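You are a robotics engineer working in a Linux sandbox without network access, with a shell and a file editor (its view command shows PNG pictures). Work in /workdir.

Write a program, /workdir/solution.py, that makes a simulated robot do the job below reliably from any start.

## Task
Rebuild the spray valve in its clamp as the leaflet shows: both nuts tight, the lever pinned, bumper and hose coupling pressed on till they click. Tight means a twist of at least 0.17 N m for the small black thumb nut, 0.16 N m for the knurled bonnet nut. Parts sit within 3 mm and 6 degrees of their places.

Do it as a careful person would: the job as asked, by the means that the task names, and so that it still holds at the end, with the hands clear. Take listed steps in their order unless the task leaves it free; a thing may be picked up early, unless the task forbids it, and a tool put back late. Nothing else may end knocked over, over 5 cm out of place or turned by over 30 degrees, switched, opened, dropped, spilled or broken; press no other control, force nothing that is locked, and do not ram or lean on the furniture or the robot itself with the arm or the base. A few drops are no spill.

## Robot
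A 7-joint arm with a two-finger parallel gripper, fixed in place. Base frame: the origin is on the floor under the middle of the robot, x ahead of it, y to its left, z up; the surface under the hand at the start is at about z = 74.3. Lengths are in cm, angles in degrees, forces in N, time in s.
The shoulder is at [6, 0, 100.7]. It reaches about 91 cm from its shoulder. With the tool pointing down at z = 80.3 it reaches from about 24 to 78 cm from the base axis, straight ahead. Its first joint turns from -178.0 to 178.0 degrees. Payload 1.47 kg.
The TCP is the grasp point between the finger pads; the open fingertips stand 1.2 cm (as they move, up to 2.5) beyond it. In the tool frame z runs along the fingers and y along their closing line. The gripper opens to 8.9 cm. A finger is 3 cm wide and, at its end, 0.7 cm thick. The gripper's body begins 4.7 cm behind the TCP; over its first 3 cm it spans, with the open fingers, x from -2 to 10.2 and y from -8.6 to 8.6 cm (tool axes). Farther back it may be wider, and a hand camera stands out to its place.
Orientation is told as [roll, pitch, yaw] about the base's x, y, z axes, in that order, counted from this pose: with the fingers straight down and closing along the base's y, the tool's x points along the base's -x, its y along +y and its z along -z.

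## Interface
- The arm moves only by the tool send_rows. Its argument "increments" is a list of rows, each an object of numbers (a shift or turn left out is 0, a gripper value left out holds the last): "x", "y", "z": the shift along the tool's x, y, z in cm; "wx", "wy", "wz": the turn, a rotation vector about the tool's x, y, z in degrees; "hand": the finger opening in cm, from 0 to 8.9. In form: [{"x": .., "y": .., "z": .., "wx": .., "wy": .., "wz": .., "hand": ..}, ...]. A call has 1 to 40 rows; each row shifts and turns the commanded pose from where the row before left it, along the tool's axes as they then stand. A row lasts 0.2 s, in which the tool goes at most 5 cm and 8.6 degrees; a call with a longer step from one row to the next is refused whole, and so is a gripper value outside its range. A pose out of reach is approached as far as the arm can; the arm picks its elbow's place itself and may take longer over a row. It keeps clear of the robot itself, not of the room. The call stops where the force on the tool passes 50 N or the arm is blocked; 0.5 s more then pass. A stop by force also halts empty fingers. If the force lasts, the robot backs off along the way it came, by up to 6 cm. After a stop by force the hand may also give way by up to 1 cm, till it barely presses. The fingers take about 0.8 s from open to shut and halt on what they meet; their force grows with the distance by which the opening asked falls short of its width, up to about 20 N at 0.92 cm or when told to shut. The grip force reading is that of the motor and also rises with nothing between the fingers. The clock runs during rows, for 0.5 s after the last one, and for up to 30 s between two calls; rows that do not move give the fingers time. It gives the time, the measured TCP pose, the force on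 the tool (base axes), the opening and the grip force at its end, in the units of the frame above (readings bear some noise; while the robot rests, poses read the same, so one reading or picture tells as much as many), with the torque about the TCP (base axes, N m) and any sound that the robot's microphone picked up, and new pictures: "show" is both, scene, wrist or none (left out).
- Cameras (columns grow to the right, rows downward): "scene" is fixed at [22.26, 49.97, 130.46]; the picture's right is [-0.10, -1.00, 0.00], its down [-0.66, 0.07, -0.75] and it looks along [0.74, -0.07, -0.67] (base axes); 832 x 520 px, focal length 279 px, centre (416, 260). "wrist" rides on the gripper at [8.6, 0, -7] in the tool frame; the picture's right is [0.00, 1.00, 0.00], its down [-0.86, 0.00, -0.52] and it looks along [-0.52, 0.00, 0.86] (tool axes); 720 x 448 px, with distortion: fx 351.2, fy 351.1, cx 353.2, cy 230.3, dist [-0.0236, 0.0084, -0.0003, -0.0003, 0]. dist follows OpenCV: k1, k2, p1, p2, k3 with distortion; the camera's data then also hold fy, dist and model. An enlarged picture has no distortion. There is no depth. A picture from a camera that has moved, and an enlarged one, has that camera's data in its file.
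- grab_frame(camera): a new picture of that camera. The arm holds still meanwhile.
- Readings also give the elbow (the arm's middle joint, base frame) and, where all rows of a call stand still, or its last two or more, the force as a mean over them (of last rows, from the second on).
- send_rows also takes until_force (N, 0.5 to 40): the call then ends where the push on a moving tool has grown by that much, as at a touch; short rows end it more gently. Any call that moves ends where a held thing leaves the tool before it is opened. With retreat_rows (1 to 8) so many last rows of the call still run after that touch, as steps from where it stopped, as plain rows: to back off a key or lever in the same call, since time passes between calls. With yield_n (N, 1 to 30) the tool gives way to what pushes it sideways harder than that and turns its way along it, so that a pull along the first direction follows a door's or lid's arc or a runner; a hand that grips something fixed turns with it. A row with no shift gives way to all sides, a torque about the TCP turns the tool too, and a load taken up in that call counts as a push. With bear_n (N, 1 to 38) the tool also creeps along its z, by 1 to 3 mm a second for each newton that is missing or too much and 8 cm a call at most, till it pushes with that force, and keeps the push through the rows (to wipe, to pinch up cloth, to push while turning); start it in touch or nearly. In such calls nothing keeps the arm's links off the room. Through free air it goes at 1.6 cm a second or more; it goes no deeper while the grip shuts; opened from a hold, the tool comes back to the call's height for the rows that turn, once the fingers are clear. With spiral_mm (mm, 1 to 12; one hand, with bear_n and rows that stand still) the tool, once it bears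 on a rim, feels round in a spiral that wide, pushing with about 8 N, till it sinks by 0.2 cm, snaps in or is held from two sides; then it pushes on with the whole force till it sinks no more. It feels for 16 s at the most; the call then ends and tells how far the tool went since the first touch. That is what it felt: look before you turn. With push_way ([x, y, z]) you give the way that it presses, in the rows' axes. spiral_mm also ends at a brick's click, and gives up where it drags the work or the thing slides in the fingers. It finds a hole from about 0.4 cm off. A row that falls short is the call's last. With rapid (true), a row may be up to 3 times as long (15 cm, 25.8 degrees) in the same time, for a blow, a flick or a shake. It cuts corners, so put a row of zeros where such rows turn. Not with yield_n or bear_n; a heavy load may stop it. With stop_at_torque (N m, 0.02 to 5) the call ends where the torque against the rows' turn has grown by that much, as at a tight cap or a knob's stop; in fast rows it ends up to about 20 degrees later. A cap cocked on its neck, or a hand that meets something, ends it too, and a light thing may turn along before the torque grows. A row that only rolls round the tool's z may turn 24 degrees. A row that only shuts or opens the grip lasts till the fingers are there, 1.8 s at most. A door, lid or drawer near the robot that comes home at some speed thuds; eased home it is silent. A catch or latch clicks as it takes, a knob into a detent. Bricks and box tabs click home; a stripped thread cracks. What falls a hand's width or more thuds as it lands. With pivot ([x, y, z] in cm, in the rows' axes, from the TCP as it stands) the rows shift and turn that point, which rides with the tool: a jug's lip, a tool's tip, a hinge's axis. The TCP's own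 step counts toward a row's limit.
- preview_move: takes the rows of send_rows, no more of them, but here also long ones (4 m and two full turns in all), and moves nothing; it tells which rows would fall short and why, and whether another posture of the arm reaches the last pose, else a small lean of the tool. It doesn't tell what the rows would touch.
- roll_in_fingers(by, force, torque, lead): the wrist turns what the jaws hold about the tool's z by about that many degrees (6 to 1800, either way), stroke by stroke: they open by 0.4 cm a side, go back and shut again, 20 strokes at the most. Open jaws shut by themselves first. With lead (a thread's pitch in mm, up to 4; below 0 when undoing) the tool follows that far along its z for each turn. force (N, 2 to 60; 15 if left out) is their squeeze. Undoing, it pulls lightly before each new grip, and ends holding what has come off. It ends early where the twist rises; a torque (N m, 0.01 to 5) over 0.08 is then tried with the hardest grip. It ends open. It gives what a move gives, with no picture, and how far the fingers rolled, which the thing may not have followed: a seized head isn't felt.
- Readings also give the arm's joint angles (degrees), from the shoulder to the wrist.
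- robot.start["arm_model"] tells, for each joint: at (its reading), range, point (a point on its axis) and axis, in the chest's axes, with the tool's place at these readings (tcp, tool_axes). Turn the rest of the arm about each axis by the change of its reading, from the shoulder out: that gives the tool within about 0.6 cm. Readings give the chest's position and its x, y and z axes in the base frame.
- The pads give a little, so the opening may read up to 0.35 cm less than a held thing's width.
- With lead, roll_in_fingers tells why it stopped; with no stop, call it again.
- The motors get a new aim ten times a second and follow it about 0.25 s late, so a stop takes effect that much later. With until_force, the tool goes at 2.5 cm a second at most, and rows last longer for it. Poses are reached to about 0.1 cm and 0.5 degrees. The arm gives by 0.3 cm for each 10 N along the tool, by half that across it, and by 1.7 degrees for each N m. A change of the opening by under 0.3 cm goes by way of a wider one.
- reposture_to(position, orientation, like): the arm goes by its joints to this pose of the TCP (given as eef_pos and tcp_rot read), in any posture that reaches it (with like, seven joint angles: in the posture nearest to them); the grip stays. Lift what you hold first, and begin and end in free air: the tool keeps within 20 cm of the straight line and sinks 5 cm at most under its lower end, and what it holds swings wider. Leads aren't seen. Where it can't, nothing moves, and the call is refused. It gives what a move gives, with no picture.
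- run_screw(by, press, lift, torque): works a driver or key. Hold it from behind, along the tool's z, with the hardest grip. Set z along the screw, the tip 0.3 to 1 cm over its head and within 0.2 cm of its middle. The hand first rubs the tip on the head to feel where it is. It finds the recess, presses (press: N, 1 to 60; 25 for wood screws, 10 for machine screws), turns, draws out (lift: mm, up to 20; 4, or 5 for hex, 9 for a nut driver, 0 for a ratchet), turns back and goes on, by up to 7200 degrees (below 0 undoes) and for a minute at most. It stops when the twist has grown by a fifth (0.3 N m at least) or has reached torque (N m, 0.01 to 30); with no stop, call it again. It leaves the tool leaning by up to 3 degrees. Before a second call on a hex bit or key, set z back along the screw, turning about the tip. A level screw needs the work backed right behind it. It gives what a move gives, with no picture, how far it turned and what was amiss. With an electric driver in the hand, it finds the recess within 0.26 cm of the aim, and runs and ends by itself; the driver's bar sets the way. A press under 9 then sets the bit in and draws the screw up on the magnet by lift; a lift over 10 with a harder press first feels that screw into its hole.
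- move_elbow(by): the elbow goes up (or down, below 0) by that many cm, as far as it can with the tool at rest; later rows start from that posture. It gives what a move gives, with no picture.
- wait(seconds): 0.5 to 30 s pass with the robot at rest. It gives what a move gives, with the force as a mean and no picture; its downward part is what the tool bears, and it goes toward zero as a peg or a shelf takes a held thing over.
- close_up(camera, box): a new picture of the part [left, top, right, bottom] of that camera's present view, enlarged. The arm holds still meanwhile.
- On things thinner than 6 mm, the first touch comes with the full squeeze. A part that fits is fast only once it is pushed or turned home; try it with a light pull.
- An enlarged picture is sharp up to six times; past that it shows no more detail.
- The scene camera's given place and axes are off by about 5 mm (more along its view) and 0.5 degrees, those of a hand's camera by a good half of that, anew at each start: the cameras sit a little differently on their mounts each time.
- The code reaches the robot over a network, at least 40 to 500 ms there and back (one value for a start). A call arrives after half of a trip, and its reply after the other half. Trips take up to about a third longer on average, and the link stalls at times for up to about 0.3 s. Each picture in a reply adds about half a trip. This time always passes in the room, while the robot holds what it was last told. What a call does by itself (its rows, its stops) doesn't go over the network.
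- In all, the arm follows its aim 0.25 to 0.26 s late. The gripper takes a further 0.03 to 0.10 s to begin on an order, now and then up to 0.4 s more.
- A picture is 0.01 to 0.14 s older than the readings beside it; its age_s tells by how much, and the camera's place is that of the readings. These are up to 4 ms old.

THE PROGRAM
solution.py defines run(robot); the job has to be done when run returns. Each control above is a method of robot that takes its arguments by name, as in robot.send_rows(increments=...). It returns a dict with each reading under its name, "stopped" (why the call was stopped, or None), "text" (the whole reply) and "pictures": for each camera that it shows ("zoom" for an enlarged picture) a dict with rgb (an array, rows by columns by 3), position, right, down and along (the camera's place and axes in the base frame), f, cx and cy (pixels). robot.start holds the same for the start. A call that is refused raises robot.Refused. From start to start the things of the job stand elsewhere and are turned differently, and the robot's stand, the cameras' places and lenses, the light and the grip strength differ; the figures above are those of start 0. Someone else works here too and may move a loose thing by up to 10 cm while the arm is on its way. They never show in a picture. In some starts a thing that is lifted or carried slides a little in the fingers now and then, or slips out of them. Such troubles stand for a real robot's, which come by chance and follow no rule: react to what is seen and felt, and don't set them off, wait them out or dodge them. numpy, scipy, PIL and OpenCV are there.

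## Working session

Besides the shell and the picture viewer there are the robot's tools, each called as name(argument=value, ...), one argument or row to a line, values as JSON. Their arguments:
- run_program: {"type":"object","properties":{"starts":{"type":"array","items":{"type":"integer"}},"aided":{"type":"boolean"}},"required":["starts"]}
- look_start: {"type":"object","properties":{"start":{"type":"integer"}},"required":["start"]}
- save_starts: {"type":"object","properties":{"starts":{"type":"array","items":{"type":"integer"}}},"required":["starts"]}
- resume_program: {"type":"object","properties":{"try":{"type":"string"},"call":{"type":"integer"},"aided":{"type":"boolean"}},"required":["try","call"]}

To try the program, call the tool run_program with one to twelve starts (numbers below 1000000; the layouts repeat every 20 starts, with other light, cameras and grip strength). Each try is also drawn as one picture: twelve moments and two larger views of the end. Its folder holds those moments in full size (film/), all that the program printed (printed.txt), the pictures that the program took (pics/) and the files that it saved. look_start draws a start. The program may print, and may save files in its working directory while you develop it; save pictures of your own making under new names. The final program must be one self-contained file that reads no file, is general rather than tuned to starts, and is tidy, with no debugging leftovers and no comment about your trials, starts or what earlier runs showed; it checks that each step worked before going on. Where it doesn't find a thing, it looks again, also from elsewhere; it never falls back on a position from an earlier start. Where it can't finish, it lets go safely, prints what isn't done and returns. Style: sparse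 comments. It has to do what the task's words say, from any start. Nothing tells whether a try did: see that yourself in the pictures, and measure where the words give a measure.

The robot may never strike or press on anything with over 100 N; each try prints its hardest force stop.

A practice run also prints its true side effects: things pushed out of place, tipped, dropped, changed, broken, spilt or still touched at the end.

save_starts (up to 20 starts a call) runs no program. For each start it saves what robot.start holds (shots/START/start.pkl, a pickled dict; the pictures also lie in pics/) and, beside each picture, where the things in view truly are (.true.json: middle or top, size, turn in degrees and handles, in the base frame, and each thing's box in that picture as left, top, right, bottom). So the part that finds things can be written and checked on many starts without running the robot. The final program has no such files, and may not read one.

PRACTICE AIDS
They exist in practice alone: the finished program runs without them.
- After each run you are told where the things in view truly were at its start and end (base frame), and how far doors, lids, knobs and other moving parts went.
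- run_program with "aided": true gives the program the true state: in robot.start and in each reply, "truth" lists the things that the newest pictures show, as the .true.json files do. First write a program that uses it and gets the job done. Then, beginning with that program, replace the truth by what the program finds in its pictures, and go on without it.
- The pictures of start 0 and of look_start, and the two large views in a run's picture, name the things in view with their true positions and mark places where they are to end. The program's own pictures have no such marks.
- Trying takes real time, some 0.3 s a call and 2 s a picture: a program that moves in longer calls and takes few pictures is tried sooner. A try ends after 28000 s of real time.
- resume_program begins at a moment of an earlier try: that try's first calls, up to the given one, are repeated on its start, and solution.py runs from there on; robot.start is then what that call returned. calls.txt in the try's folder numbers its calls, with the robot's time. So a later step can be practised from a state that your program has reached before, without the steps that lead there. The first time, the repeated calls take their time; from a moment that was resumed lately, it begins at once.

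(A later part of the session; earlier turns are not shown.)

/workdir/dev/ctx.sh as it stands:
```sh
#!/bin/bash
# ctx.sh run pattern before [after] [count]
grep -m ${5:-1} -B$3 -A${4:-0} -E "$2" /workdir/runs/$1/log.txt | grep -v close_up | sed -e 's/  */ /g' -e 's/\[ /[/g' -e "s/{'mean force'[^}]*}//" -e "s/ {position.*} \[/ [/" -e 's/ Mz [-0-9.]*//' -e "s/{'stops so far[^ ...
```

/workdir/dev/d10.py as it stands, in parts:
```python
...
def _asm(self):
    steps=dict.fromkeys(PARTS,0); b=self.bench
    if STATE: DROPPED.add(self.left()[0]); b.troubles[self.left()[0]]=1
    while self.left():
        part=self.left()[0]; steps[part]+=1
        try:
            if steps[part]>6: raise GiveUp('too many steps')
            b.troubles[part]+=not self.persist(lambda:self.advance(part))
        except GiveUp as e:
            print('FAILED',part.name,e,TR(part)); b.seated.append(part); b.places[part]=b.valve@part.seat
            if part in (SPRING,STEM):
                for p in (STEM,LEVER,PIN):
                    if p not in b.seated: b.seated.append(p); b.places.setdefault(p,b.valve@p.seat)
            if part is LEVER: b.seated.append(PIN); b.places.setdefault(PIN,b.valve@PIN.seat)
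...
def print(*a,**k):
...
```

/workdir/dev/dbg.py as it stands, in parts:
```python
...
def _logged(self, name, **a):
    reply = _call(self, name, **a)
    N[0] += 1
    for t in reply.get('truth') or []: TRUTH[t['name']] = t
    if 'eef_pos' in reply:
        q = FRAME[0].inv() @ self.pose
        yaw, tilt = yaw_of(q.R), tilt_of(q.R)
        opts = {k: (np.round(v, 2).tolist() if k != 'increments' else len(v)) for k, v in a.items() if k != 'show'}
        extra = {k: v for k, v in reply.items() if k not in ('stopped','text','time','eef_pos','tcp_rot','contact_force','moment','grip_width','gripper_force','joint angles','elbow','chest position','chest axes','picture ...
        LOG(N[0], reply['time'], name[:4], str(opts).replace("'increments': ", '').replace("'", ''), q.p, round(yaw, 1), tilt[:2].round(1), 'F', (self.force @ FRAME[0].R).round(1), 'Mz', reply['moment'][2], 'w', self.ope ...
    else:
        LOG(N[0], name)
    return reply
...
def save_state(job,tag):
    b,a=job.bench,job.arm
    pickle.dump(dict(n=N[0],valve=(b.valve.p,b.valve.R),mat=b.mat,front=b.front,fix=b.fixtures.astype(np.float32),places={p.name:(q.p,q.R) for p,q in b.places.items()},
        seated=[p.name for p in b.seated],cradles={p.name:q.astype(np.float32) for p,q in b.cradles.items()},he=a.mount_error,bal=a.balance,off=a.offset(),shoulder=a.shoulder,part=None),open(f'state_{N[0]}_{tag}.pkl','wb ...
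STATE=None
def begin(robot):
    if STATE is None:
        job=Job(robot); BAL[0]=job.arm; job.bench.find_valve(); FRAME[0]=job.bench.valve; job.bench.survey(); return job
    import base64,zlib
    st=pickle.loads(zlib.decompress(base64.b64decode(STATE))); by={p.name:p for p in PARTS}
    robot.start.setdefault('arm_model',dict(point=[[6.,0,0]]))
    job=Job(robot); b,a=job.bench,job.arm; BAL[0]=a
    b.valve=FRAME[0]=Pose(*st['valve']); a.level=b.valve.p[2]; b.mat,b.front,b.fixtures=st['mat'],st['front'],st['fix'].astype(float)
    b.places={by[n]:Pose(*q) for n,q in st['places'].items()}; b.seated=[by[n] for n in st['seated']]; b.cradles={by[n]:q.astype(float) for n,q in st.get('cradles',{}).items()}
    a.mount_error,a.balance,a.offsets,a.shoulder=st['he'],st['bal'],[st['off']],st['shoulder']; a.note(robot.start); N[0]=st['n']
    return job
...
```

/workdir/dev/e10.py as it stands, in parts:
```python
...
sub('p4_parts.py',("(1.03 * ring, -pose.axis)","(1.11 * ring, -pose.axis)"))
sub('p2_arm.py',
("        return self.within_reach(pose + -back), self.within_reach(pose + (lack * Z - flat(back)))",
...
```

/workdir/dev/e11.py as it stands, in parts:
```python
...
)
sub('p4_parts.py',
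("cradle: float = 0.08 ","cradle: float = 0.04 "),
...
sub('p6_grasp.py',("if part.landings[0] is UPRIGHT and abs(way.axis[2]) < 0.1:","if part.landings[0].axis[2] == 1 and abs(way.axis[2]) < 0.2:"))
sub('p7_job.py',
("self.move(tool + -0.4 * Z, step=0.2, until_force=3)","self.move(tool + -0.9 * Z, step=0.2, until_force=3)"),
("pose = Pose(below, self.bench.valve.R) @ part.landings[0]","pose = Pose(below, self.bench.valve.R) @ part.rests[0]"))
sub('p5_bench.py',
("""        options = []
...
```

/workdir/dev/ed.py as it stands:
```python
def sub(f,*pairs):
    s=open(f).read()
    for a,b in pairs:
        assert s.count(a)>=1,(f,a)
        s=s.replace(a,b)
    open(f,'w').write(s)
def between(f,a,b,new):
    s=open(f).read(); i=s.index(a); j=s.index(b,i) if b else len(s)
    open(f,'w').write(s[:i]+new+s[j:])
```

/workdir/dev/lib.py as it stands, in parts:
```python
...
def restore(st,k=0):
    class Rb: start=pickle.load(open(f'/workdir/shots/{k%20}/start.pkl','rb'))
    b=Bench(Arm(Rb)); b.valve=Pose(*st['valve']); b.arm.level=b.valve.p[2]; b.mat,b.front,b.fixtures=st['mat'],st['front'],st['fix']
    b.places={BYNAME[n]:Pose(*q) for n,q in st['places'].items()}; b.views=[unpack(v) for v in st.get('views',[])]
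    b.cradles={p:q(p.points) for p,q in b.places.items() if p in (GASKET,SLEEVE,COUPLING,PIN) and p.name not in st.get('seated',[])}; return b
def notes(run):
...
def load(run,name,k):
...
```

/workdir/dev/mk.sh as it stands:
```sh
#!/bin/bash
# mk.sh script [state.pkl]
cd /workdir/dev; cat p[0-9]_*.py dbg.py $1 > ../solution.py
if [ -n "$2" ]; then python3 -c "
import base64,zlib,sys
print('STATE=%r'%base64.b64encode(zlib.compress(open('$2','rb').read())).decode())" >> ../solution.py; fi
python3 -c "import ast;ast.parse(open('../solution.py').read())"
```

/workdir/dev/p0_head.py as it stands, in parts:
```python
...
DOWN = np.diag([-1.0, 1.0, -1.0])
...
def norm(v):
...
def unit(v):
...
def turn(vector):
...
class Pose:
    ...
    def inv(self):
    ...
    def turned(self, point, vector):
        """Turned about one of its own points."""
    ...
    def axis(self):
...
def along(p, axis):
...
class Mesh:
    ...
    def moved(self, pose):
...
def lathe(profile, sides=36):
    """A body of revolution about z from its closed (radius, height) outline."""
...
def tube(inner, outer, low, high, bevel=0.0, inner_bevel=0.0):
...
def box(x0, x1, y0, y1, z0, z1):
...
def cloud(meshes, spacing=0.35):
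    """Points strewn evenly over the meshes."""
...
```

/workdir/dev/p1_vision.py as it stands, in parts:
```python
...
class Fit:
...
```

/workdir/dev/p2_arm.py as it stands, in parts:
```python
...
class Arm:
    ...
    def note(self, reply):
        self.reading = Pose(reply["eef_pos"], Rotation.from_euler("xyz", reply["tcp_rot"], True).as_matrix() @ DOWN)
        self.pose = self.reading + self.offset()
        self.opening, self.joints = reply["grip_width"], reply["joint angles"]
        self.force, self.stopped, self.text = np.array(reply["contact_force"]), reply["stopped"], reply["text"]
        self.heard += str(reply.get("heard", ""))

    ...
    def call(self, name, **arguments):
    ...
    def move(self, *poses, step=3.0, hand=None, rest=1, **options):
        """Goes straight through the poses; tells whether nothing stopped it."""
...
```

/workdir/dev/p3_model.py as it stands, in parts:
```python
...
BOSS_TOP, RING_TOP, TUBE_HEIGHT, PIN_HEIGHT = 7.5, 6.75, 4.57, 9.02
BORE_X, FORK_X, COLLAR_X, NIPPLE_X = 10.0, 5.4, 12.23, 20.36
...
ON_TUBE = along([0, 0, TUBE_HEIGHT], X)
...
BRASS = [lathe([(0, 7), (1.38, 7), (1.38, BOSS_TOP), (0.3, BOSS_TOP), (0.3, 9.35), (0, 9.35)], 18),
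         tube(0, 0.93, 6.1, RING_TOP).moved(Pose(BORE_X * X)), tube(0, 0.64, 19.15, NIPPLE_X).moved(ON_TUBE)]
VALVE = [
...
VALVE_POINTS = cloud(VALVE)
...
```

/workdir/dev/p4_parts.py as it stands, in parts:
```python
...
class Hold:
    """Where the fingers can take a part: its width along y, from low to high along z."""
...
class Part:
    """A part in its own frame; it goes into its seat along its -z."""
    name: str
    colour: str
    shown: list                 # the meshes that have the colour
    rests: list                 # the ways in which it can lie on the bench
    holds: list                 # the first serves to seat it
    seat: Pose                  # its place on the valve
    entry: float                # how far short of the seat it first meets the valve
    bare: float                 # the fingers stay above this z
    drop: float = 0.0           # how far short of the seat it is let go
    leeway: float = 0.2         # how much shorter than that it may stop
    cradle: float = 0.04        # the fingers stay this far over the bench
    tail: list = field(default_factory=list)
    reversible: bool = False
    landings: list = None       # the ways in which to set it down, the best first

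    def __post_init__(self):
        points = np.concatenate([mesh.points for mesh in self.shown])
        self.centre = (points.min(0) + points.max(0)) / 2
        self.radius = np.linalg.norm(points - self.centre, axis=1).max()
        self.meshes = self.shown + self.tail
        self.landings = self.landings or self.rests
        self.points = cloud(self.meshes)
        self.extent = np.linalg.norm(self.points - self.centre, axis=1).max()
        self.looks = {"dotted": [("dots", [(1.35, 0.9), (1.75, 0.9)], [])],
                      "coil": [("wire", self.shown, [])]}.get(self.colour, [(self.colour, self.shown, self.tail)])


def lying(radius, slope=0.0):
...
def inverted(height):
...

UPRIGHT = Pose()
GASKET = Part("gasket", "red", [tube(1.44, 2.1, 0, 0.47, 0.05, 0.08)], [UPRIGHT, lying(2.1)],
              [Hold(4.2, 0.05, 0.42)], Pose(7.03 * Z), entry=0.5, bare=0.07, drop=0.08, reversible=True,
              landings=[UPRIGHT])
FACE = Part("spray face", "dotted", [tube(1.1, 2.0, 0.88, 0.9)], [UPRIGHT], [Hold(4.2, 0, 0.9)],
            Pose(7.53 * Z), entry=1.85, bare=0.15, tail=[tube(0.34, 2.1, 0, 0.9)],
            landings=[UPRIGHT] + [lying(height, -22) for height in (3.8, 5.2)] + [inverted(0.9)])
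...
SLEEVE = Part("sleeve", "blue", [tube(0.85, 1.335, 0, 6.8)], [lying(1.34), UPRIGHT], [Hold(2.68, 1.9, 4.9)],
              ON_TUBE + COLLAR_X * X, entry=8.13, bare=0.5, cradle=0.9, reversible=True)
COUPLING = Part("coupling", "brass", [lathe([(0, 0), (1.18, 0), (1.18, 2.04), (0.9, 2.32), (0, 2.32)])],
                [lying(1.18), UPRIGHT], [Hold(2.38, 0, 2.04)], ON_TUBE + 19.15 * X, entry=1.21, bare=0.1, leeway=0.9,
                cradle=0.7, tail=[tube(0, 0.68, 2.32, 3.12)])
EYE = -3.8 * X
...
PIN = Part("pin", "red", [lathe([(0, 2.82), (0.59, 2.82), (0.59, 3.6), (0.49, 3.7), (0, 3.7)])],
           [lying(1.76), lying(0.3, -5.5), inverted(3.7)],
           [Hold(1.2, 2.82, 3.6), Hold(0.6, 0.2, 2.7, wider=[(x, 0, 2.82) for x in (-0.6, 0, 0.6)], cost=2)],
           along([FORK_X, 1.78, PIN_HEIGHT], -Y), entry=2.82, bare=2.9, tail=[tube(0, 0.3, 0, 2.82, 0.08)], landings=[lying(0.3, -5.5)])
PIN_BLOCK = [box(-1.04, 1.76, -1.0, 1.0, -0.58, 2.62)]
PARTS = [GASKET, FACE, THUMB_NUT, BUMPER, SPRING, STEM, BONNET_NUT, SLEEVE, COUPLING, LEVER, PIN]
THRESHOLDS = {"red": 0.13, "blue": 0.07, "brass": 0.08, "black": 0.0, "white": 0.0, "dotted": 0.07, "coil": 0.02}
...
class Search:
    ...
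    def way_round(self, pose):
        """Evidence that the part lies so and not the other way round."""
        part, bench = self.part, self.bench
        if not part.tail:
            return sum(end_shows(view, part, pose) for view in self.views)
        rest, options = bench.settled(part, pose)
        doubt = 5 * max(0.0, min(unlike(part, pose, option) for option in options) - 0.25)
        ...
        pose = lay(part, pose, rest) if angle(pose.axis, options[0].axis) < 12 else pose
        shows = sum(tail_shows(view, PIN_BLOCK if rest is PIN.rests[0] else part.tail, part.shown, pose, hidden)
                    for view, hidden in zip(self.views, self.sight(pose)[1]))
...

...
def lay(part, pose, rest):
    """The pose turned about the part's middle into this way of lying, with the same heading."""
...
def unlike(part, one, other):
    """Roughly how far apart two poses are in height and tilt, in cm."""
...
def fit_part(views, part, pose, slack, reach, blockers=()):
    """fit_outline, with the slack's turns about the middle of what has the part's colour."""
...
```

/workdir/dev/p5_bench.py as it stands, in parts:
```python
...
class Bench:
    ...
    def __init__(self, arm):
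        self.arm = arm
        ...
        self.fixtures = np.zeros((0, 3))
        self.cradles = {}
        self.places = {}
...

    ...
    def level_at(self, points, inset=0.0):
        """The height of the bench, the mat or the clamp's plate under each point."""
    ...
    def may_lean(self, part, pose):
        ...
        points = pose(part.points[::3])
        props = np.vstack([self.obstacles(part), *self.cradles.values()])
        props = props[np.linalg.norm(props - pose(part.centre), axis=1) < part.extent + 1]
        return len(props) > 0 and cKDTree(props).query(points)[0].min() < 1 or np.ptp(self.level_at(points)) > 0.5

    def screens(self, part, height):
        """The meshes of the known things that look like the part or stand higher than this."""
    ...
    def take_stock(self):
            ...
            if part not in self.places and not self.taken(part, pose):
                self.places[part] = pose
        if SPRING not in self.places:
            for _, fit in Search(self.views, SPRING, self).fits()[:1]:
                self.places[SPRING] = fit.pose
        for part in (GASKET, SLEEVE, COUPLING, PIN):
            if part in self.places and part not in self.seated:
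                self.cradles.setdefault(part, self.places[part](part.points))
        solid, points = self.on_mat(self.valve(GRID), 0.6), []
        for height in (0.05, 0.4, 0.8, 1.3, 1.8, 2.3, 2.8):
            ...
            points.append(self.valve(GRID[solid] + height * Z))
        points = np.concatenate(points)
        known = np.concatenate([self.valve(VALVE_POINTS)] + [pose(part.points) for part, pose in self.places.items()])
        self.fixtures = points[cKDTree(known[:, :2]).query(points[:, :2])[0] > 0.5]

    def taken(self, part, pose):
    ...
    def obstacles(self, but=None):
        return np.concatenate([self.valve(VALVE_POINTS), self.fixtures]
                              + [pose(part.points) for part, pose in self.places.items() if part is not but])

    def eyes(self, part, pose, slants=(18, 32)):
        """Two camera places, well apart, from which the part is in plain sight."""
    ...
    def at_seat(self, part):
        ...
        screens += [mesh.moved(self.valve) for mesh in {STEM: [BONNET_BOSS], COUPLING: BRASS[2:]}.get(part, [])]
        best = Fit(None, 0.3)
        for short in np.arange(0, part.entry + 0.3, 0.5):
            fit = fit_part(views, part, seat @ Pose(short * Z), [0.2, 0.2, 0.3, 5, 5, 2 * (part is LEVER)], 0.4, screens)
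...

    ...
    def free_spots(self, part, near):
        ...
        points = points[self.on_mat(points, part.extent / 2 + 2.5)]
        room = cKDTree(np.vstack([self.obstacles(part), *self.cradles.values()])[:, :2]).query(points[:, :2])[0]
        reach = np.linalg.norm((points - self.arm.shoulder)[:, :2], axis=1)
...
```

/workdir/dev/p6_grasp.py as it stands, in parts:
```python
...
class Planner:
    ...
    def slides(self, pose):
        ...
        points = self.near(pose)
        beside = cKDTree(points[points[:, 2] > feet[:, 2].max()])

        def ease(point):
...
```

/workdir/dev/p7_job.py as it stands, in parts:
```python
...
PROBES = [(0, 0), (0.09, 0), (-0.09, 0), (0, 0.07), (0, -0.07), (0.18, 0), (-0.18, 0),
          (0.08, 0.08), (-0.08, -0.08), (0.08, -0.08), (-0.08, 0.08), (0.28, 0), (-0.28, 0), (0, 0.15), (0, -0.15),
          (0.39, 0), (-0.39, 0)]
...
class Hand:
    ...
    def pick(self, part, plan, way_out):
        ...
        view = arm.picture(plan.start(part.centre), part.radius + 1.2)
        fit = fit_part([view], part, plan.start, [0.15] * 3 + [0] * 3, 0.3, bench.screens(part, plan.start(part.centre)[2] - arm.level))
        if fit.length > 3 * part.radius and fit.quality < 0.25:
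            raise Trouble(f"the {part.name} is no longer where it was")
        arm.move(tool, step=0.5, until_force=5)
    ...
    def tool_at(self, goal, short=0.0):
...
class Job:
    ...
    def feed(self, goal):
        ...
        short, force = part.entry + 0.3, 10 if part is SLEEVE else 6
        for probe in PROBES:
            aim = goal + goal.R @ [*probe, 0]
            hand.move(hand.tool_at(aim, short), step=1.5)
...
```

View /tmp/a.png

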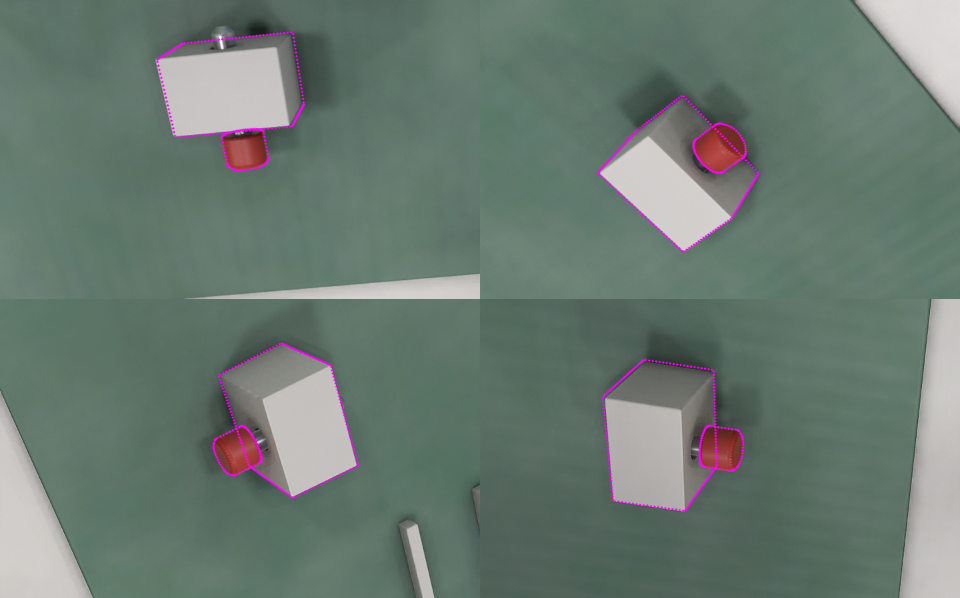

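```bash
cd /workdir/dev; python3 - <<'E'
from ed import *
sub('p4_parts.py',("""    tail: list = field(default_factory=list)
""","""    tail: list = field(default_factory=list)    # the meshes that lack the colour
    holder: list = ()           # what it is laid out in
"""),("PIN_BLOCK if rest is PIN.rests[0] else part.tail","PIN.holder if rest is PIN.rests[0] else part.tail"),
("PIN_BLOCK = [box(-1.04, 1.76, -1.0, 1.0, -0.58, 2.62)]\n",""),
("entry=2.82, bare=2.9, tail=[tube(0, 0.3, 0, 2.82, 0.08)], landings=[lying(0.3, -5.5)])","entry=2.82, bare=2.9, tail=[tube(0, 0.3, 0, 2.82, 0.08)],\n           landings=[lying(0.3, -5.5)], holder=[box(-1.04, 1.76, -1.6, 1.6, 0.5, 2.5)])"),
("entry=8.13, bare=0.5, cradle=0.9, reversible=True)","entry=8.13, bare=0.5, cradle=0.9, reversible=True,\n              holder=rails(1.34, 1.15, 1.0, 5.8))"),
("cradle=0.7, tail=[tube(0, 0.68, 2.32, 3.12)])","cradle=0.7, tail=[tube(0, 0.68, 2.32, 3.12)], holder=rails(1.18, 1.05, 0.3, 1.9))"),
("UPRIGHT = Pose()\n","""def rails(radius, offset, low, high):
    return [box(radius - 0.5, radius, y - 0.2, y + 0.2, low, high) for y in (-offset, offset)]


UPRIGHT = Pose()
"""))
sub('p5_bench.py',("self.cradles = {}","self.holders = {}"),
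("np.vstack([self.obstacles(part), *self.cradles.values()])\n","np.vstack([self.obstacles(part), *self.holders.values()])\n"),
("cKDTree(np.vstack([self.obstacles(part), *self.cradles.values()])[:, :2])","cKDTree(np.vstack([self.obstacles(part), *self.holders.values()])[:, :2])"),
("""        for part in (GASKET, SLEEVE, COUPLING, PIN):
            if part in self.places and part not in self.seated:
                self.cradles.setdefault(part, self.places[part](part.points))
""","""        for part, pose in self.places.items():
            if part.holder and part not in self.seated:
                self.holders.setdefault(part, lay(part, pose, part.rests[0])(cloud(part.holder)))
"""),
("""        points = np.concatenate(points)
        known = np.concatenate([self.valve(VALVE_POINTS)] + [pose(part.points) for part, pose in self.places.items()])
        self.fixtures = points[cKDTree(known[:, :2]).query(points[:, :2])[0] > 0.5]
""","""        self.fixtures = np.concatenate(points)
        self.explain(self.valve(VALVE_POINTS), *(pose(part.points) for part, pose in self.places.items()))

    def explain(self, *bodies):
        \"\"\"Takes off the map of fixtures what these known bodies account for.\"\"\"
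        gaps = cKDTree(np.concatenate(bodies)[:, :2]).query(self.fixtures[:, :2])[0]
        self.fixtures = self.fixtures[gaps > 0.5]
"""),
("""                              + [pose(part.points) for part, pose in self.places.items() if part is not but])
""","""                              + [pose(part.points) for part, pose in self.places.items() if part is not but]
                              + [points for part, points in self.holders.items() if part is not but])
"""),
("""        self.places[part] = pose
        return pose
""","""        self.places[part] = pose
        self.explain(pose(part.points))
        return pose
"""))
sub('p7_job.py',("""        fit = fit_part([view], part, plan.start, [0.15] * 3 + [0] * 3, 0.3, bench.screens(part, plan.start(part.centre)[2] - arm.level))
        if fit.length > 3 * part.radius and fit.quality < 0.25:
""","""        screens = bench.screens(part, plan.start(part.centre)[2] - arm.level)
        fit = fit_part([view], part, plan.start, [0.15] * 3 + [0] * 3, 0.3, screens)
        in_sight = fit.length > 3 * part.radius or part is FACE and plan.start.axis[2] > 0.95
        if in_sight and fit.quality < 0.25:
"""))
sub('dbg.py',("cradles={p.name:q.astype(np.float32) for p,q in b.cradles.items()}","holders={p.name:q.astype(np.float32) for p,q in b.holders.items()}"),
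("b.cradles={by[n]:q.astype(float) for n,q in st.get('cradles',{}).items()}","b.holders={by[n]:q.astype(float) for n,q in st.get('holders',{}).items()}"))
sub('lib.py',("b.cradles={p:q(p.points) for p,q in b.places.items() if p in (GASKET,SLEEVE,COUPLING,PIN) and p.name not in st.get('seated',[])}","b.holders={p:lay(p,q,p.rests[0])(cloud(p.holder)) for p,q in b.places.items() if p.holder and p.name not in st.get('seated',[])}"))
E
grep -n cradles *.py | cut -c1-120; cat t4.py; grep -h "# pick spray face" ../runs/0[34]*/log.txt | awk '{print $5,$6}' | sort | uniq -c | sort -k2 | head -30 | tr '\n' ';'
```

```text
e2.py:52:        props = np.vstack([self.obstacles(part), *self.cradles.values()])
e2.py:69:sub('lib.py',("b.views=[unpack(v) for v in st.get('views',[])]; return b","b.views=[unpack(v) for v in st.get('
e3.py:55:("seated=[p.name for p in b.seated],","seated=[p.name for p in b.seated],cradles={p.name:q.astype(np.float32) f
e3.py:56:("b.seated=[by[n] for n in st['seated']]","b.seated=[by[n] for n in st['seated']]; b.cradles={by[n]:q.astype(fl
from lib import *
import time,os
from multiprocessing import Pool
cv2.setNumThreads(1)
def state(k):
    f=f'/workdir/dev/st/{k}.pkl'
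    if not os.path.exists(f):
        b=mkbench(k); b.take_stock()
        pickle.dump(dict(valve=(b.valve.p,b.valve.R),mat=b.mat,front=b.front,fix=b.fixtures,places={p.name:(q.p,q.R) for p,q in b.places.items()}),open(f,'wb'))
    return restore(pickle.load(open(f,'rb')),k)
def run(k):
    b=state(k); out=[]; t=time.time()
    for part in PARTS:
        if part not in b.places: out.append('none'); continue
        pose=b.places[part]
        if part is not GASKET:
            ax=pose.axis if abs(pose.axis[2])<.5 else Z
            pose=Pose(pose.p,swing(pose.axis,unit(flat(ax)) if ax is not Z else Z)@pose.R)
        pl=Planner(b,part); p=pl.to_seat(pose); tag=''
        if p is None or p.cost>9: tag='R%.0f:'%(p.cost if p else 99); p=pl.to_bench(pose)
        if p is not None and norm(pl.way_out(p))>0 and part is not PIN: tag+='W%.0f:'%norm(pl.way_out(p))
        if p is None: out.append(part.name[:6]+' X')
        else:
            a,g=p.start@p.grasp,p.goal@p.grasp
            out.append(tag+f'{p.cost:.1f}'+(f'({part.name[:6]} {angle(a.axis,-Z):.0f}/{angle(g.axis,-Z):.0f})' if angle(a.axis,-Z)+angle(g.axis,-Z)>25 or p.cost>4 or tag else ''))
        b.places[part]=b.valve@part.seat; b.seated.append(part)
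    return f'{k}: '+' '.join(out)+f' t{time.time()-t:.1f}'
if __name__=='__main__':
    os.makedirs('st',exist_ok=True)
    print('\n'.join(Pool(2).map(run,range(20))))
      3 q0.00 L0.0;      1 q0.33 L1.8;      1 q0.36 L3.3;      1 q1.00 L10.2;     39 q1.00 L10.8;
```

```bash
cd /workdir/dev; export OPENBLAS_NUM_THREADS=1; python3 t4.py > t4_new.out; diff <(sed 's/ t[0-9.]*$//' t4_after.out) <(sed 's/ t[0-9.]*$//' t4_new.out) | cut -c1-220
```

```text
(no output)
```

```bash
cd /workdir/dev; awk 'length>120{print FILENAME":"FNR": "$0}' p[0-9]_*.py; cat p[0-9]_*.py > /tmp/all.py; python3 -m pyflakes /tmp/all.py 2>&1 | head; python3 - <<'E'
import ast,re
s=open('/tmp/all.py').read(); t=ast.parse(s)
names=set()
for n in ast.walk(t):
    if isinstance(n,(ast.FunctionDef,ast.ClassDef)): names.add(n.name)
    if isinstance(n,ast.Name) and isinstance(n.ctx,ast.Store): names.add(n.id)
    if isinstance(n,ast.Attribute) and isinstance(n.ctx,ast.Store): names.add(n.attr)
    if isinstance(n,ast.arg): names.add(n.arg)
    if isinstance(n,ast.alias): names.add(n.asname or n.name)
print([n for n in names if len(re.findall(r'\b'+re.escape(n)+r'\b',s))<2])
E
grep -n "self.text\|\.text" /tmp/all.py; tail -c 200 p6_grasp.py | cat -A | tail -3; head -3 p5_bench.py p7_job.py
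```

```text
p3_model.py:12: BONNET_BOSS = lathe([(0, 4), (1.3, 4), (1.3, 6.1), (0.93, 6.1), (0.93, RING_TOP), (0, RING_TOP)], 18).moved(Pose(BORE_X * X))
p4_parts.py:74:             [Hold(0.58, 1.0, 2.7, wider=[(x, 0, z) for x in (-0.6, 0, 0.6) for z in (0, 0.96)]), Hold(1.2, 0.05, 0.9, cost=1)], Pose([BORE_X, 0, 5.6]), entry=1.15, bare=1.75,
p4_parts.py:76: BONNET_NUT = Part("bonnet nut", "brass", [tube(0, 1.385, 0, 1.4)], [UPRIGHT, lying(1.4), inverted(1.4)], [Hold(2.8, 0, 1.4)],
p4_parts.py:165:             signs = [np.float32(np.where(coloured, 1, covered - 1.0)) for coloured, covered in zip(self.coloured, hidden)]
p5_bench.py:226:             poses = [laid + Z * level for level in np.unique(self.level_at(points[points[:, 2] < points[:, 2].min() + 0.15]))]
p5_bench.py:227:             options.append((min(unlike(part, pose, other) + norm(pose.axis - other.axis) for other in poses), rest, poses))
p5_bench.py:236:         best = max((fit_part(views, part, pose, slack, 0.3, screens) for pose in poses), key=lambda option: option.quality)
p5_bench.py:300:             fit = fit_part(views, part, seat @ Pose(short * Z), [0.2, 0.2, 0.3, 5, 5, 2 * (part is LEVER)], 0.4, screens)
p6_grasp.py:224:             room = min(cKDTree(points[:, :2]).query(point[:2])[0], self.part.extent + 4, 13 - bench.valve.inv()(point)[1])
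p7_job.py:188:             hand.move(hand.tool_at(aim, part.drop - {SPRING: 0, STEM: 0.55}.get(part, 0.3)), step=0.2, until_force=force)
p7_job.py:245:             if abs(arm.call("roll_in_fingers", by=60, torque=torque)["fingers rolled"]) < 6 and "twist" in str(arm.stopped):
python3.13: No module named pyflakes
['__matmul__', '__post_init__', 'run', '__add__', '__call__']
499:        self.force, self.stopped, self.text = np.array(reply["contact_force"]), reply["stopped"], reply["text"]
   cost = -gain + max(self.reach_cost(tool) + self.room_cost(tool, blocks, points) for tool in tools)$
                best = min(best, (cost, (tools[0], tools[-1])), key=first)$
        return best[1]$
==> p5_bench.py <==
GRID = np.stack(np.meshgrid(np.arange(-24, 54, 0.25), np.arange(-34, 17, 0.25), [0.0]), -1)[:, :, 0]



==> p7_job.py <==
# ---------------------------------------------------------------- the job

PROBES = [(0, 0), (0.09, 0), (-0.09, 0), (0, 0.07), (0, -0.07), (0.18, 0), (-0.18, 0),
```

```bash
cd /workdir/dev; python3 - <<'E'
from ed import *
import glob
sub('p3_model.py',("BONNET_BOSS = lathe([(0, 4), (1.3, 4), (1.3, 6.1), (0.93, 6.1), (0.93, RING_TOP), (0, RING_TOP)], 18).moved(Pose(BORE_X * X))",
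"ON_BORE = Pose(BORE_X * X)\nBONNET_BOSS = lathe([(0, 4), (1.3, 4), (1.3, 6.1), (0.93, 6.1), (0.93, RING_TOP), (0, RING_TOP)], 18).moved(ON_BORE)"),
("RING_TOP).moved(Pose(BORE_X * X))","RING_TOP).moved(ON_BORE)"))
between('p4_parts.py','UPRIGHT = Pose()','PARTS = [GASKET','''UPRIGHT = Pose()
GASKET = Part("gasket", "red", [tube(1.44, 2.1, 0, 0.47, 0.05, 0.08)], [UPRIGHT, lying(2.1)], [Hold(4.2, 0.05, 0.42)],
              Pose(7.03 * Z), entry=0.5, bare=0.07, drop=0.08, reversible=True, landings=[UPRIGHT])
FACE = Part("spray face", "dotted", [tube(1.1, 2.0, 0.88, 0.9)], [UPRIGHT], [Hold(4.2, 0, 0.9)],
            Pose(7.53 * Z), entry=1.85, bare=0.15, tail=[tube(0.34, 2.1, 0, 0.9)],
            landings=[UPRIGHT, lying(3.8, -22), lying(5.2, -22), inverted(0.9)])
PLAIN_FACE = replace(FACE, colour="white", shown=FACE.tail, tail=[], rests=[inverted(0.9), UPRIGHT, lying(2.1)])
THUMB_NUT = Part("thumb nut", "black", [tube(0, 1.215, 0, 1.18)], [UPRIGHT, lying(1.22)], [Hold(2.46, 0, 1.18)],
                 Pose(8.4 * Z), entry=0.95, bare=0.15, drop=0.59, landings=[UPRIGHT, lying(1.22), inverted(1.18)])
BUMPER = Part("bumper", "blue", [tube(2.21, 2.84, 0, 2.48, 0.05, 0.17)], [UPRIGHT, lying(2.85)], [Hold(5.68, 0, 2.48)],
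              Pose(6.04 * Z), entry=2.4, bare=0.7, leeway=0.7, reversible=True)
SPRING = Part("spring", "coil", [tube(0, 0.59, 0.1, 1.72, 0.04)], [UPRIGHT, lying(0.6)], [Hold(1.2, 0, 1.8)],
              ON_BORE + 3.8 * Z, entry=2.95, bare=0.9, drop=2.2, reversible=True,
              landings=[UPRIGHT + 0.6 * Z, lying(0.6)])
PISTON = [(x, 0, z) for x in (-0.6, 0, 0.6) for z in (0, 0.96)]
STEM = Part("stem", "brass", [tube(0, 0.59, 0, 0.96, 0.07), tube(0, 0.29, 0.5, 2.8, 0.1)], [UPRIGHT, lying(0.63, 9)],
            [Hold(0.58, 1.0, 2.7, wider=PISTON), Hold(1.2, 0.05, 0.9, cost=1)],
            ON_BORE + 5.6 * Z, entry=1.15, bare=1.75, landings=[UPRIGHT + 0.3 * Z, lying(0.63, 9)])
BONNET_NUT = Part("bonnet nut", "brass", [tube(0, 1.385, 0, 1.4)], [UPRIGHT, lying(1.4), inverted(1.4)],
                  [Hold(2.8, 0, 1.4)], ON_BORE + 6.0 * Z, entry=2.4, bare=0.3, drop=0.43)
SLEEVE = Part("sleeve", "blue", [tube(0.85, 1.335, 0, 6.8)], [lying(1.34), UPRIGHT], [Hold(2.68, 1.9, 4.9)],
              ON_TUBE + COLLAR_X * X, entry=8.13, bare=0.5, cradle=0.9, reversible=True,
              holder=rails(1.34, 1.15, 1.0, 5.8))
COUPLING = Part("coupling", "brass", [lathe([(0, 0), (1.18, 0), (1.18, 2.04), (0.9, 2.32), (0, 2.32)])],
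                [lying(1.18), UPRIGHT], [Hold(2.38, 0, 2.04)], ON_TUBE + 19.15 * X, entry=1.21, bare=0.1, leeway=0.9,
                cradle=0.7, tail=[tube(0, 0.68, 2.32, 3.12)], holder=rails(1.18, 1.05, 0.3, 1.9))
EYE = -3.8 * X
PADDLE = [(x, 0, 0.43) for x in np.arange(2.25, 8.5, 1.2)]
BAR_HOLDS = [Hold(1.15, -0.55, 0.55, x, roll, PADDLE, abs(x) / 6 + roll / 45) for roll in (0, 90) for x in (0, -3)]
LEVER_RESTS = [Pose(0.57 * Z), inverted(0.58), Pose(0.7 * Z, turn(78 * X)), Pose(0.7 * Z, turn(-78 * X))]
LEVER = Part("lever", "blue", [box(2.25, 8.4, -0.8, 0.8, 0.3, 0.55)], LEVER_RESTS,
             BAR_HOLDS + [Hold(1.6, 0.3, 0.55, x) for x in (4, 7.5)],
             Pose([FORK_X, 0, PIN_HEIGHT]) + -EYE, entry=1.4, bare=-0.45, leeway=0.45,
             tail=[box(-3.4, 2.2, -0.56, 0.56, -0.55, 0.55), tube(0, 0.6, -0.56, 0.56).moved(along(EYE, Y))],
             landings=[LEVER_RESTS[0], Pose(5 * Z, turn(-68 * Y)), Pose(8.2 * Z, turn(68 * Y)), *LEVER_RESTS[:0:-1]])
PIN_HEAD = [(x, 0, 2.82) for x in (-0.6, 0, 0.6)]
PIN = Part("pin", "red", [lathe([(0, 2.82), (0.59, 2.82), (0.59, 3.6), (0.49, 3.7), (0, 3.7)])],
           [lying(1.76), lying(0.3, -5.5), inverted(3.7)],
           [Hold(1.2, 2.82, 3.6), Hold(0.6, 0.2, 2.7, wider=PIN_HEAD, cost=2)],
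           along([FORK_X, 1.78, PIN_HEIGHT], -Y), entry=2.82, bare=2.9, tail=[tube(0, 0.3, 0, 2.82, 0.08)],
           holder=[box(-1.04, 1.76, -1.6, 1.6, 0.5, 2.5)], landings=[lying(0.3, -5.5)])
''')
sub('p4_parts.py',("signs = [np.float32(np.where(coloured, 1, covered - 1.0)) for coloured, covered in zip(self.coloured, hidden)]",
"signs = [np.float32(np.where(coloured, 1, covered - 1.0))\n                     for coloured, covered in zip(self.coloured, hidden)]"))
sub('p5_bench.py',("""            poses = [laid + Z * level for level in np.unique(self.level_at(points[points[:, 2] < points[:, 2].min() + 0.15]))]
            options.append((min(unlike(part, pose, other) + norm(pose.axis - other.axis) for other in poses), rest, poses))
""","""            feet = points[points[:, 2] < points[:, 2].min() + 0.15]
            poses = [laid + Z * level for level in np.unique(self.level_at(feet))]
            gap = min(unlike(part, pose, other) + norm(pose.axis - other.axis) for other in poses)
            options.append((gap, rest, poses))
"""),("best = max((fit_part(views, part, pose, slack, 0.3, screens) for pose in poses), key=lambda option: option.quality)",
"best = max((fit_part(views, part, pose, slack, 0.3, screens) for pose in poses), key=lambda new: new.quality)"),
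("""        best = Fit(None, 0.3)
""","""        best, slack = Fit(None, 0.3), [0.2, 0.2, 0.3, 5, 5, 2 * (part is LEVER)]
"""),("seat @ Pose(short * Z), [0.2, 0.2, 0.3, 5, 5, 2 * (part is LEVER)], 0.4","seat @ Pose(short * Z), slack, 0.4"),
("GRID = np.stack","# ---------------------------------------------------------------- the bench\n\nGRID = np.stack"))
sub('p6_grasp.py',("""            room = min(cKDTree(points[:, :2]).query(point[:2])[0], self.part.extent + 4, 13 - bench.valve.inv()(point)[1])
""","""            room = min(plan_view.query(point[:2])[0], self.part.extent + 4, 13 - bench.valve.inv()(point)[1])
"""),("""        beside = cKDTree(points[points[:, 2] > feet[:, 2].max()])
""","""        beside, plan_view = cKDTree(points[points[:, 2] > feet[:, 2].max()]), cKDTree(points[:, :2])
"""))
sub('p7_job.py',("""            hand.move(hand.tool_at(aim, part.drop - {SPRING: 0, STEM: 0.55}.get(part, 0.3)), step=0.2, until_force=force)
""","""            hand.move(hand.tool_at(aim, deepest), step=0.2, until_force=force)
"""),("""        for probe in PROBES:
""","""        deepest = part.drop - {SPRING: 0, STEM: 0.55}.get(part, 0.3)
        for probe in PROBES:
"""),("""            if abs(arm.call("roll_in_fingers", by=60, torque=torque)["fingers rolled"]) < 6 and "twist" in str(arm.stopped):
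""","""            rolled_by = arm.call("roll_in_fingers", by=60, torque=torque)["fingers rolled"]
            if abs(rolled_by) < 6 and "twist" in str(arm.stopped):
"""))
sub('p2_arm.py',("""self.force, self.stopped, self.text = np.array(reply["contact_force"]), reply["stopped"], reply["text"]""","""self.force, self.stopped = np.array(reply["contact_force"]), reply["stopped"]"""),
("""self.opening, self.joints = reply["grip_width"], reply["joint angles"]""","""self.opening = reply["grip_width"]"""))
sub('dbg.py',("np.round(self.joints)","np.round(reply['joint angles'])"))
for f in sorted(glob.glob('p[0-9]_*.py')):
    s=open(f).read().rstrip('\n')+'\n'+('' if f.startswith('p7') else '\n\n'); open(f,'w').write(s)
E
grep -n "joints\|\.text" p[0-9]_*.py; awk 'length>120{print FILENAME":"FNR}' p[0-9]_*.py; export OPENBLAS_NUM_THREADS=1; python3 t4.py > t4_new.out; diff <(sed 's/ t[0-9.]*$//' t4_after.out) <(sed 's/ t[0-9.]*$//' t4_new.out) | cut -c1-220; sed -i 's/steps\[part\]>6/steps[part]>9/; s/SALT=1/SALT=2/' d10.py; ./mk.sh d10.py
```

```text
p2_arm.py:135:        """Goes by the joints, if it can into the usual posture; tells whether there was a way."""
```

run_program(
  starts=[1104,1110,1113,1116],
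  aided=true,
)

```text
start 1104: the program ran to its end; ended at 1284 s after 549 calls; force stops 0; side effects: none; picture: runs/042_start1104/film.png
truly, at the start (base frame, cm): face gasket middle [45.2, 42.7, 74.5], turned -53.0 degrees; spray face middle [58.4, 19.1, 74.7], turned -39.0 degrees; valve spring middle [58.6, 45.3, 75.2], turned 82.0 degrees; valve stem middle [64.4, 22.2, 75.7], turned 6.0 degrees; grip sleeve middle [71.0, 11.6, 75.6], turned 45.0 degrees; squeeze lever middle [74.1, 18.7, 74.9], turned 103.0 degrees; pivot pin middle [61.6, 14.1, 76.1], turned -45.0 degrees; small black thumb nut middle [46.4, 34.2, 74.9], turned -13.0 degrees; rubber bumper middle [53.1, 30.3, 75.5], turned 17.0 degrees; knurled bonnet nut middle [44.4, 16.6, 74.7], turned 148.0 degrees; hose coupling middle [66.4, 5.7, 75.5], turned -135.0 degrees
truly, at the end (base frame, cm): 
FAILED gasket the gasket was not found ([-3.27, 17.71, 0.86], {'tilt': 21})
Trouble: the arm found no way there.
Trouble: the arm found no way there.
Trouble: the arm found no way there.
Trouble: the arm found no way there.
FAILED stem the hand did not get free ([17.37, -5.63, 1.56], {'tilt': 0})
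Trouble: the arm found no way there.
Trouble: the arm found no way there.
Trouble: the arm found no way there.
Trouble: the arm found no way there.
FAILED bonnet nut the hand did not get free ([7.18, -23.73, 0.56], {'tilt': 0})
Trouble: the arm found no way there.
Trouble: the arm found no way there.
Trouble: the arm found no way there.
Trouble: the arm found no way there.
FAILED sleeve the hand did not get free ([29.53, -8.46, 1.46], {'tilt': 90})
Trouble: the arm found no way there.
Trouble: the arm found no way there.
Trouble: the arm found no way there.
Trouble: the arm found no way there.
FAILED coupling the hand did not get free ([30.45, -15.89, 1.36], {'tilt': 90})
The valve is rebuilt.

start 1110: the program ran to its end; ended at 2213 s after 967 calls; force stops 0; side effects: none; picture: runs/042_start1110/film.png
truly, at the start (base frame, cm): face gasket middle [42.2, -13.4, 74.5], turned -95.0 degrees; spray face middle [50.8, -29.6, 74.7], turned -85.0 degrees; valve spring middle [34.9, -48.3, 74.9], turned 36.0 degrees; valve stem middle [54.3, -40.7, 75.7], turned -67.0 degrees; grip sleeve middle [48.4, -47.0, 75.6], turned 0.0 degrees; squeeze lever middle [48.3, -16.5, 74.9], turned 88.0 degrees; pivot pin middle [43.6, -38.5, 76.1], turned -90.0 degrees; small black thumb nut middle [37.1, -6.2, 74.9], turned -167.0 degrees; rubber bumper middle [65.1, -8.7, 75.5], turned 102.0 degrees; knurled bonnet nut middle [68.0, -17.8, 75.0], turned 109.0 degrees; hose coupling middle [41.0, -47.9, 75.5], turned 180.0 degrees
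truly, at the end (base frame, cm): face gasket middle [56.9, -17.4, 81.5], turned 151.0 degrees; spray face middle [56.9, -17.4, 82.2], turned -133.0 degrees; grip sleeve middle [56.9, -33.1, 78.7], turned -180.0 degrees; squeeze lever middle [56.9, -28.7, 83.2], turned -90.0 degrees; pivot pin middle [56.8, -22.9, 83.3], turned -90.0 degrees; small black thumb nut middle [56.9, -17.5, 83.3], turned 112.0 degrees; rubber bumper middle [56.9, -17.5, 81.6], turned -53.0 degrees; knurled bonnet nut middle [56.9, -27.5, 81.0], turned 127.0 degrees; spray valve leaflet middle [84.1, -25.0, 87.3], turned -90.0 degrees
Trouble: the spring is no longer where it was.
The valve is rebuilt.

start 1113: the program ran to its end; ended at 3115 s after 1447 calls; force stops 0; side effects: sv gasket on the floor; picture: runs/042_start1113/film.png
truly, at the start (base frame, cm): face gasket middle [54.9, -12.2, 74.5], turned -75.0 degrees; spray face middle [54.2, -41.9, 74.7], turned -180.0 degrees; valve spring middle [65.4, -53.5, 75.2], turned 174.0 degrees; grip sleeve middle [53.4, -52.0, 75.6], turned 0.0 degrees; squeeze lever middle [54.6, -23.9, 74.9], turned 79.0 degrees; pivot pin middle [48.6, -43.5, 76.1], turned -90.0 degrees; small black thumb nut middle [73.4, -20.7, 74.9], turned 71.0 degrees; rubber bumper middle [40.3, -22.9, 75.4], turned -58.0 degrees; knurled bonnet nut middle [38.5, -32.5, 74.7], turned 8.0 degrees; hose coupling middle [45.9, -53.0, 75.5], turned 180.0 degrees
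truly, at the end (base frame, cm): spray face middle [61.8, -22.5, 82.2], turned 28.0 degrees; valve stem middle [65.0, -30.8, 75.4], turned -135.0 degrees; grip sleeve middle [75.6, -54.3, 75.4], turned 8.0 degrees; squeeze lever middle [54.6, -23.9, 74.9], turned 79.0 degrees; pivot pin middle [48.6, -43.5, 76.1], turned -90.0 degrees; small black thumb nut middle [61.9, -22.5, 83.2], turned -132.0 degrees; rubber bumper middle [61.9, -22.5, 81.6], turned 53.0 degrees; knurled bonnet nut middle [61.9, -32.5, 81.0], turned 165.0 degrees; hose coupling middle [61.9, -43.2, 78.8], turned -173.0 degrees; spray valve leaflet middle [87.9, -32.6, 87.3], turned -94.0 degrees
FAILED gasket gone ([-85.6, -92.74, -72.04], {'tilt': 90})
Trouble: the fingers have no way to the stem.
Trouble: the fingers have no way to the stem.
Trouble: the fingers have no way to the stem.
Trouble: the fingers have no way to the stem.
Trouble: the fingers have no way to the stem.
Trouble: the fingers have no way to the stem.
Trouble: the fingers have no way to the stem.
Trouble: the fingers have no way to the stem.
FAILED stem too many steps ([8.26, 3.2, 1.26], {'tilt': 100})
Trouble: the arm did not get there (None).
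Trouble: the fingers have no way to the sleeve.
Trouble: the fingers have no way to the sleeve.
Trouble: the fingers have no way to the sleeve.
Trouble: the fingers have no way to the sleeve.
Trouble: the fingers have no way to the sleeve.
Trouble: the fingers have no way to the sleeve.
Trouble: the fingers have no way to the sleeve.
Trouble: the fingers have no way to the sleeve.
FAILED sleeve too many steps ([31.75, 13.8, 1.26], {'tilt': 90})
The valve is rebuilt.

start 1116: the program ran to its end; ended at 1630 s after 836 calls; force stops 0; side effects: none; picture: runs/042_start1116/film.png
truly, at the start (base frame, cm): face gasket middle [50.7, -2.4, 74.5], turned -106.0 degrees; spray face middle [63.7, -27.3, 74.7], turned 127.0 degrees; valve spring middle [54.9, -32.9, 75.2], turned -28.0 degrees; valve stem middle [65.9, -0.6, 75.7], turned -162.0 degrees; grip sleeve middle [48.4, -42.0, 75.6], turned 0.0 degrees; squeeze lever middle [59.4, -40.1, 74.9], turned 157.0 degrees; pivot pin middle [43.6, -33.5, 76.1], turned -90.0 degrees; small black thumb nut middle [33.2, -6.1, 74.6], turned 72.0 degrees; rubber bumper middle [66.8, -17.8, 75.5], turned 179.0 degrees; knurled bonnet nut middle [48.6, -20.6, 75.0], turned -159.0 degrees; hose coupling middle [41.0, -42.9, 75.5], turned 180.0 degrees
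truly, at the end (base frame, cm): spray face middle [56.9, -12.5, 82.3], turned 118.0 degrees; grip sleeve middle [56.9, -28.1, 78.7], turned -2.0 degrees; squeeze lever middle [56.9, -23.7, 83.2], turned -91.0 degrees; pivot pin middle [56.8, -17.9, 83.3], turned 90.0 degrees; small black thumb nut middle [20.8, -5.8, 5.2], turned 91.0 degrees; rubber bumper middle [56.9, -12.5, 81.6], turned 67.0 degrees; knurled bonnet nut middle [56.9, -22.5, 81.0], turned 104.0 degrees; hose coupling middle [56.9, -33.1, 78.8], turned 0.0 degrees; spray valve leaflet middle [84.9, -24.5, 87.3], turned -92.0 degrees
Trouble: the spray face is no longer where it was.
FAILED thumb nut gone ([-6.82, -36.14, -68.97], {'tilt': 0})
Trouble: the fingers met something near the sleeve.
Trouble: the fingers met something near the sleeve.
Trouble: the fingers met something near the sleeve.
The valve is rebuilt.
```

```bash
cd /workdir; J=1 W=215 dev/ctx.sh 042_start1104 'TROUBLE the arm found no way' 16 5
```

```text
452 1211.8 repo [8.7 -5.9 18.23] -134.9 [0.1 0.1] F [1. -0.6 -1.2] w 8.91 0.1 [29, 26, -1, 90, 1, 64, 28] 
454 1214.0 repo [24.61 -18.02 18.26] -174.8 [0. -0.1] F [0.1 -0.3 0.3] w 8.91 0.2 [14, 18, -6, 101, 2, 61, 47] 
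 # inspect stem guess [11.6 -11.5 0.4] s0.62 [11.68 -11.47 0.51] tilt 100 true [17.37 -5.63 1.42] 0
 # plan stem cost 9.6 at [11.71 -10.09 0.76] ax [-0.02 -0.98 -0.17] tilts 60 40 grasp [-2.39 0. 2.96] way [0. 0. 0.]
456 1219.5 repo [11.42 -21.08 30.31] -91.7 [60.1 -1.5] F [-0.9 0.6 0.1] w 8.91 0.1 [53, -35, -31, 152, 66, 6, -89] 
457 1232.7 send {14, until_force: 8} [11.59 -15.07 3.58] -91.5 [59.7 -1.4] F [-0.6 0.3 0.5] w 1.94 0.0 [60, 29, -43, 140, 143, 54, -150] 
 # pick stem q0.80 L11.0 [0.16 0. -0.07] [0. 0. 0.] true-fit [-0.02 5.55 -5.98] {'tilt': 0}
459 1234.6 send {5, until_force: 5} [11.74 -13.48 2.61] -91.6 [59.7 -1.6] F [0.8 -0.1 0.5] w 1.94 0.6 [59, 32, -42, 137, 144, 54, -148] 
460 1235.8 send {2} [11.58 -13.37 2.6 ] -91.5 [59.7 -1.4] F [-0.1 -0.6 -0.2] w 1.94 0.2 [59, 32, -42, 137, 144, 54, -148] 
461 1237.2 send {2} [11.59 -13.37 2.6 ] -91.5 [59.7 -1.4] F [-0.2 0.1 0.4] w 0.6 27.9 [59, 32, -42, 137, 144, 54, -148] 
462 1238.7 send {4} [11.57 -15.96 4.1 ] -91.5 [59.7 -1.4] F [0.7 0.4 -0.5] w 0.6 27.5 [60, 27, -44, 142, 142, 54, -150] 
463 1241.7 send {12} [11.56 -21.88 30.26] -91.5 [59.9 -1.5] F [0.7 -0. 0.7] w 0.6 26.8 [92, -56, -53, 139, 107, -30, -143] 
464 1244.5 send {9} [11.48 -21.93 20.86] -91.4 [-0. -0.2] F [-0.9 -0.4 0.2] w 0.6 27.2 [155, -55, -95, 88, 125, -87, -163] 
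 # TROUBLE the arm found no way there
465 1246.3 send {2} [11.5 -21.92 21.04] -91.4 [0.1 -0.2] F [-0.1 -0.7 -0.3] w 0.6 27.3 [155, -55, -95, 88, 125, -87, -163] 
466 1248.0 send {2} [11.5 -21.92 21.03] -91.4 [0.1 -0.2] F [1.3 0.1 0.1] w 0.6 26.4 [155, -55, -95, 88, 125, -87, -163] 
467 1249.8 send {2} [11.5 -21.92 21.03] -91.4 [0.1 -0.2] F [-0.8 0.4 0.1] w 0.6 26.8 [155, -55, -95, 88, 125, -87, -163] 
 # == bonnet nut
468 1251.8 send {2} [11.5 -21.92 21.03] -91.4 [0.1 -0.2] F [-1. -0.6 -0.3] w 0.6 26.7 [155, -55, -95, 88, 125, -87, -163] 
```

```bash
cd /workdir/dev; python3 - <<'E'
import pickle
st=pickle.load(open('../shots/1104/start.pkl','rb')) if False else None
E
ls ../runs/042_start1104 | grep state | tr '\n' ' '; cat > d12.py <<'E'
def run(robot):
    M=dict(at=[66.78,-34.86,-32.45,125.22,-17.92,85.46,-139.31],point=[[6,0,0],[6,0,0],[-0.6,-15.39,24.04],[3.42,-13.16,26.57],[31.3,7.68,31.21],[31.3,7.68,31.21],[37.07,12.63,21.51]],
      axis=[[0,0,1],[-0.919,0.3943,0],[-0.2254,-0.5253,0.8206],[-0.602,0.7373,0.3066],[0.7558,0.65,-0.0792],[-0.6521,0.7582,0],[0,0,-1]],tcp=[37.07,12.63,6.53])
    print('model' , 'arm_model' in robot.start)
    ch=np.array(robot.start['chest position'])
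    def fk(q):
        T=Pose(ch)
        for a,b,p,w in zip(q,M['at'],M['point'],M['axis']): T=T.turned(np.array(p,float),unit(w)*(a-b))
        return T@Pose(M['tcp'],DOWN)
    def go(pose,like):
        try:
            r=robot.reposture_to(position=pose.p.tolist(),orientation=Rotation.from_matrix(pose.R@DOWN).as_euler('xyz',True).tolist(),**({'like':list(map(float,like))} if like is not None else {}))
            print('ok',np.round(r['joint angles']),np.round(r['eef_pos']),r['stopped']); return np.array(r['joint angles'])
        except robot.Refused as e: print('refused',str(e)[:60])
    q=np.array(robot.start['joint angles']); print(q,robot.start['eef_pos'],fk(q).p)
    p=fk(q)
    r=go(p+3*Z,q)
    if r is not None: q=r
    goal=np.array([20,0,0,95,0,85,0.])
    for t in np.linspace(0,1,9): print(t,fk(q+(goal-q)*t).p.round(),fk(q+(goal-q)*t).axis.round(1))
    for t in np.linspace(0,1,7)[1:]:
        w=q+(goal-q)*t
        if fk(w).p[2]>88: go(fk(w),w)
E
./mk.sh d12.py
```

```text
state_146_sprayface.pkl state_161_dropsprayface.pkl state_193_thumbnut.pkl state_206_dropthumbnut.pkl state_328_bumper.pkl state_341_dropbumper.pkl state_387_spring.pkl state_400_dropspring.pkl state_418_stem.pkl state_432_dropstem.pkl state_467_bonnetnut.pkl state_471_sleeve.pkl state_475_coupling.pkl state_483_end.pkl state_53_gasket.pkl state_68_dropgasket.pkl 
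```

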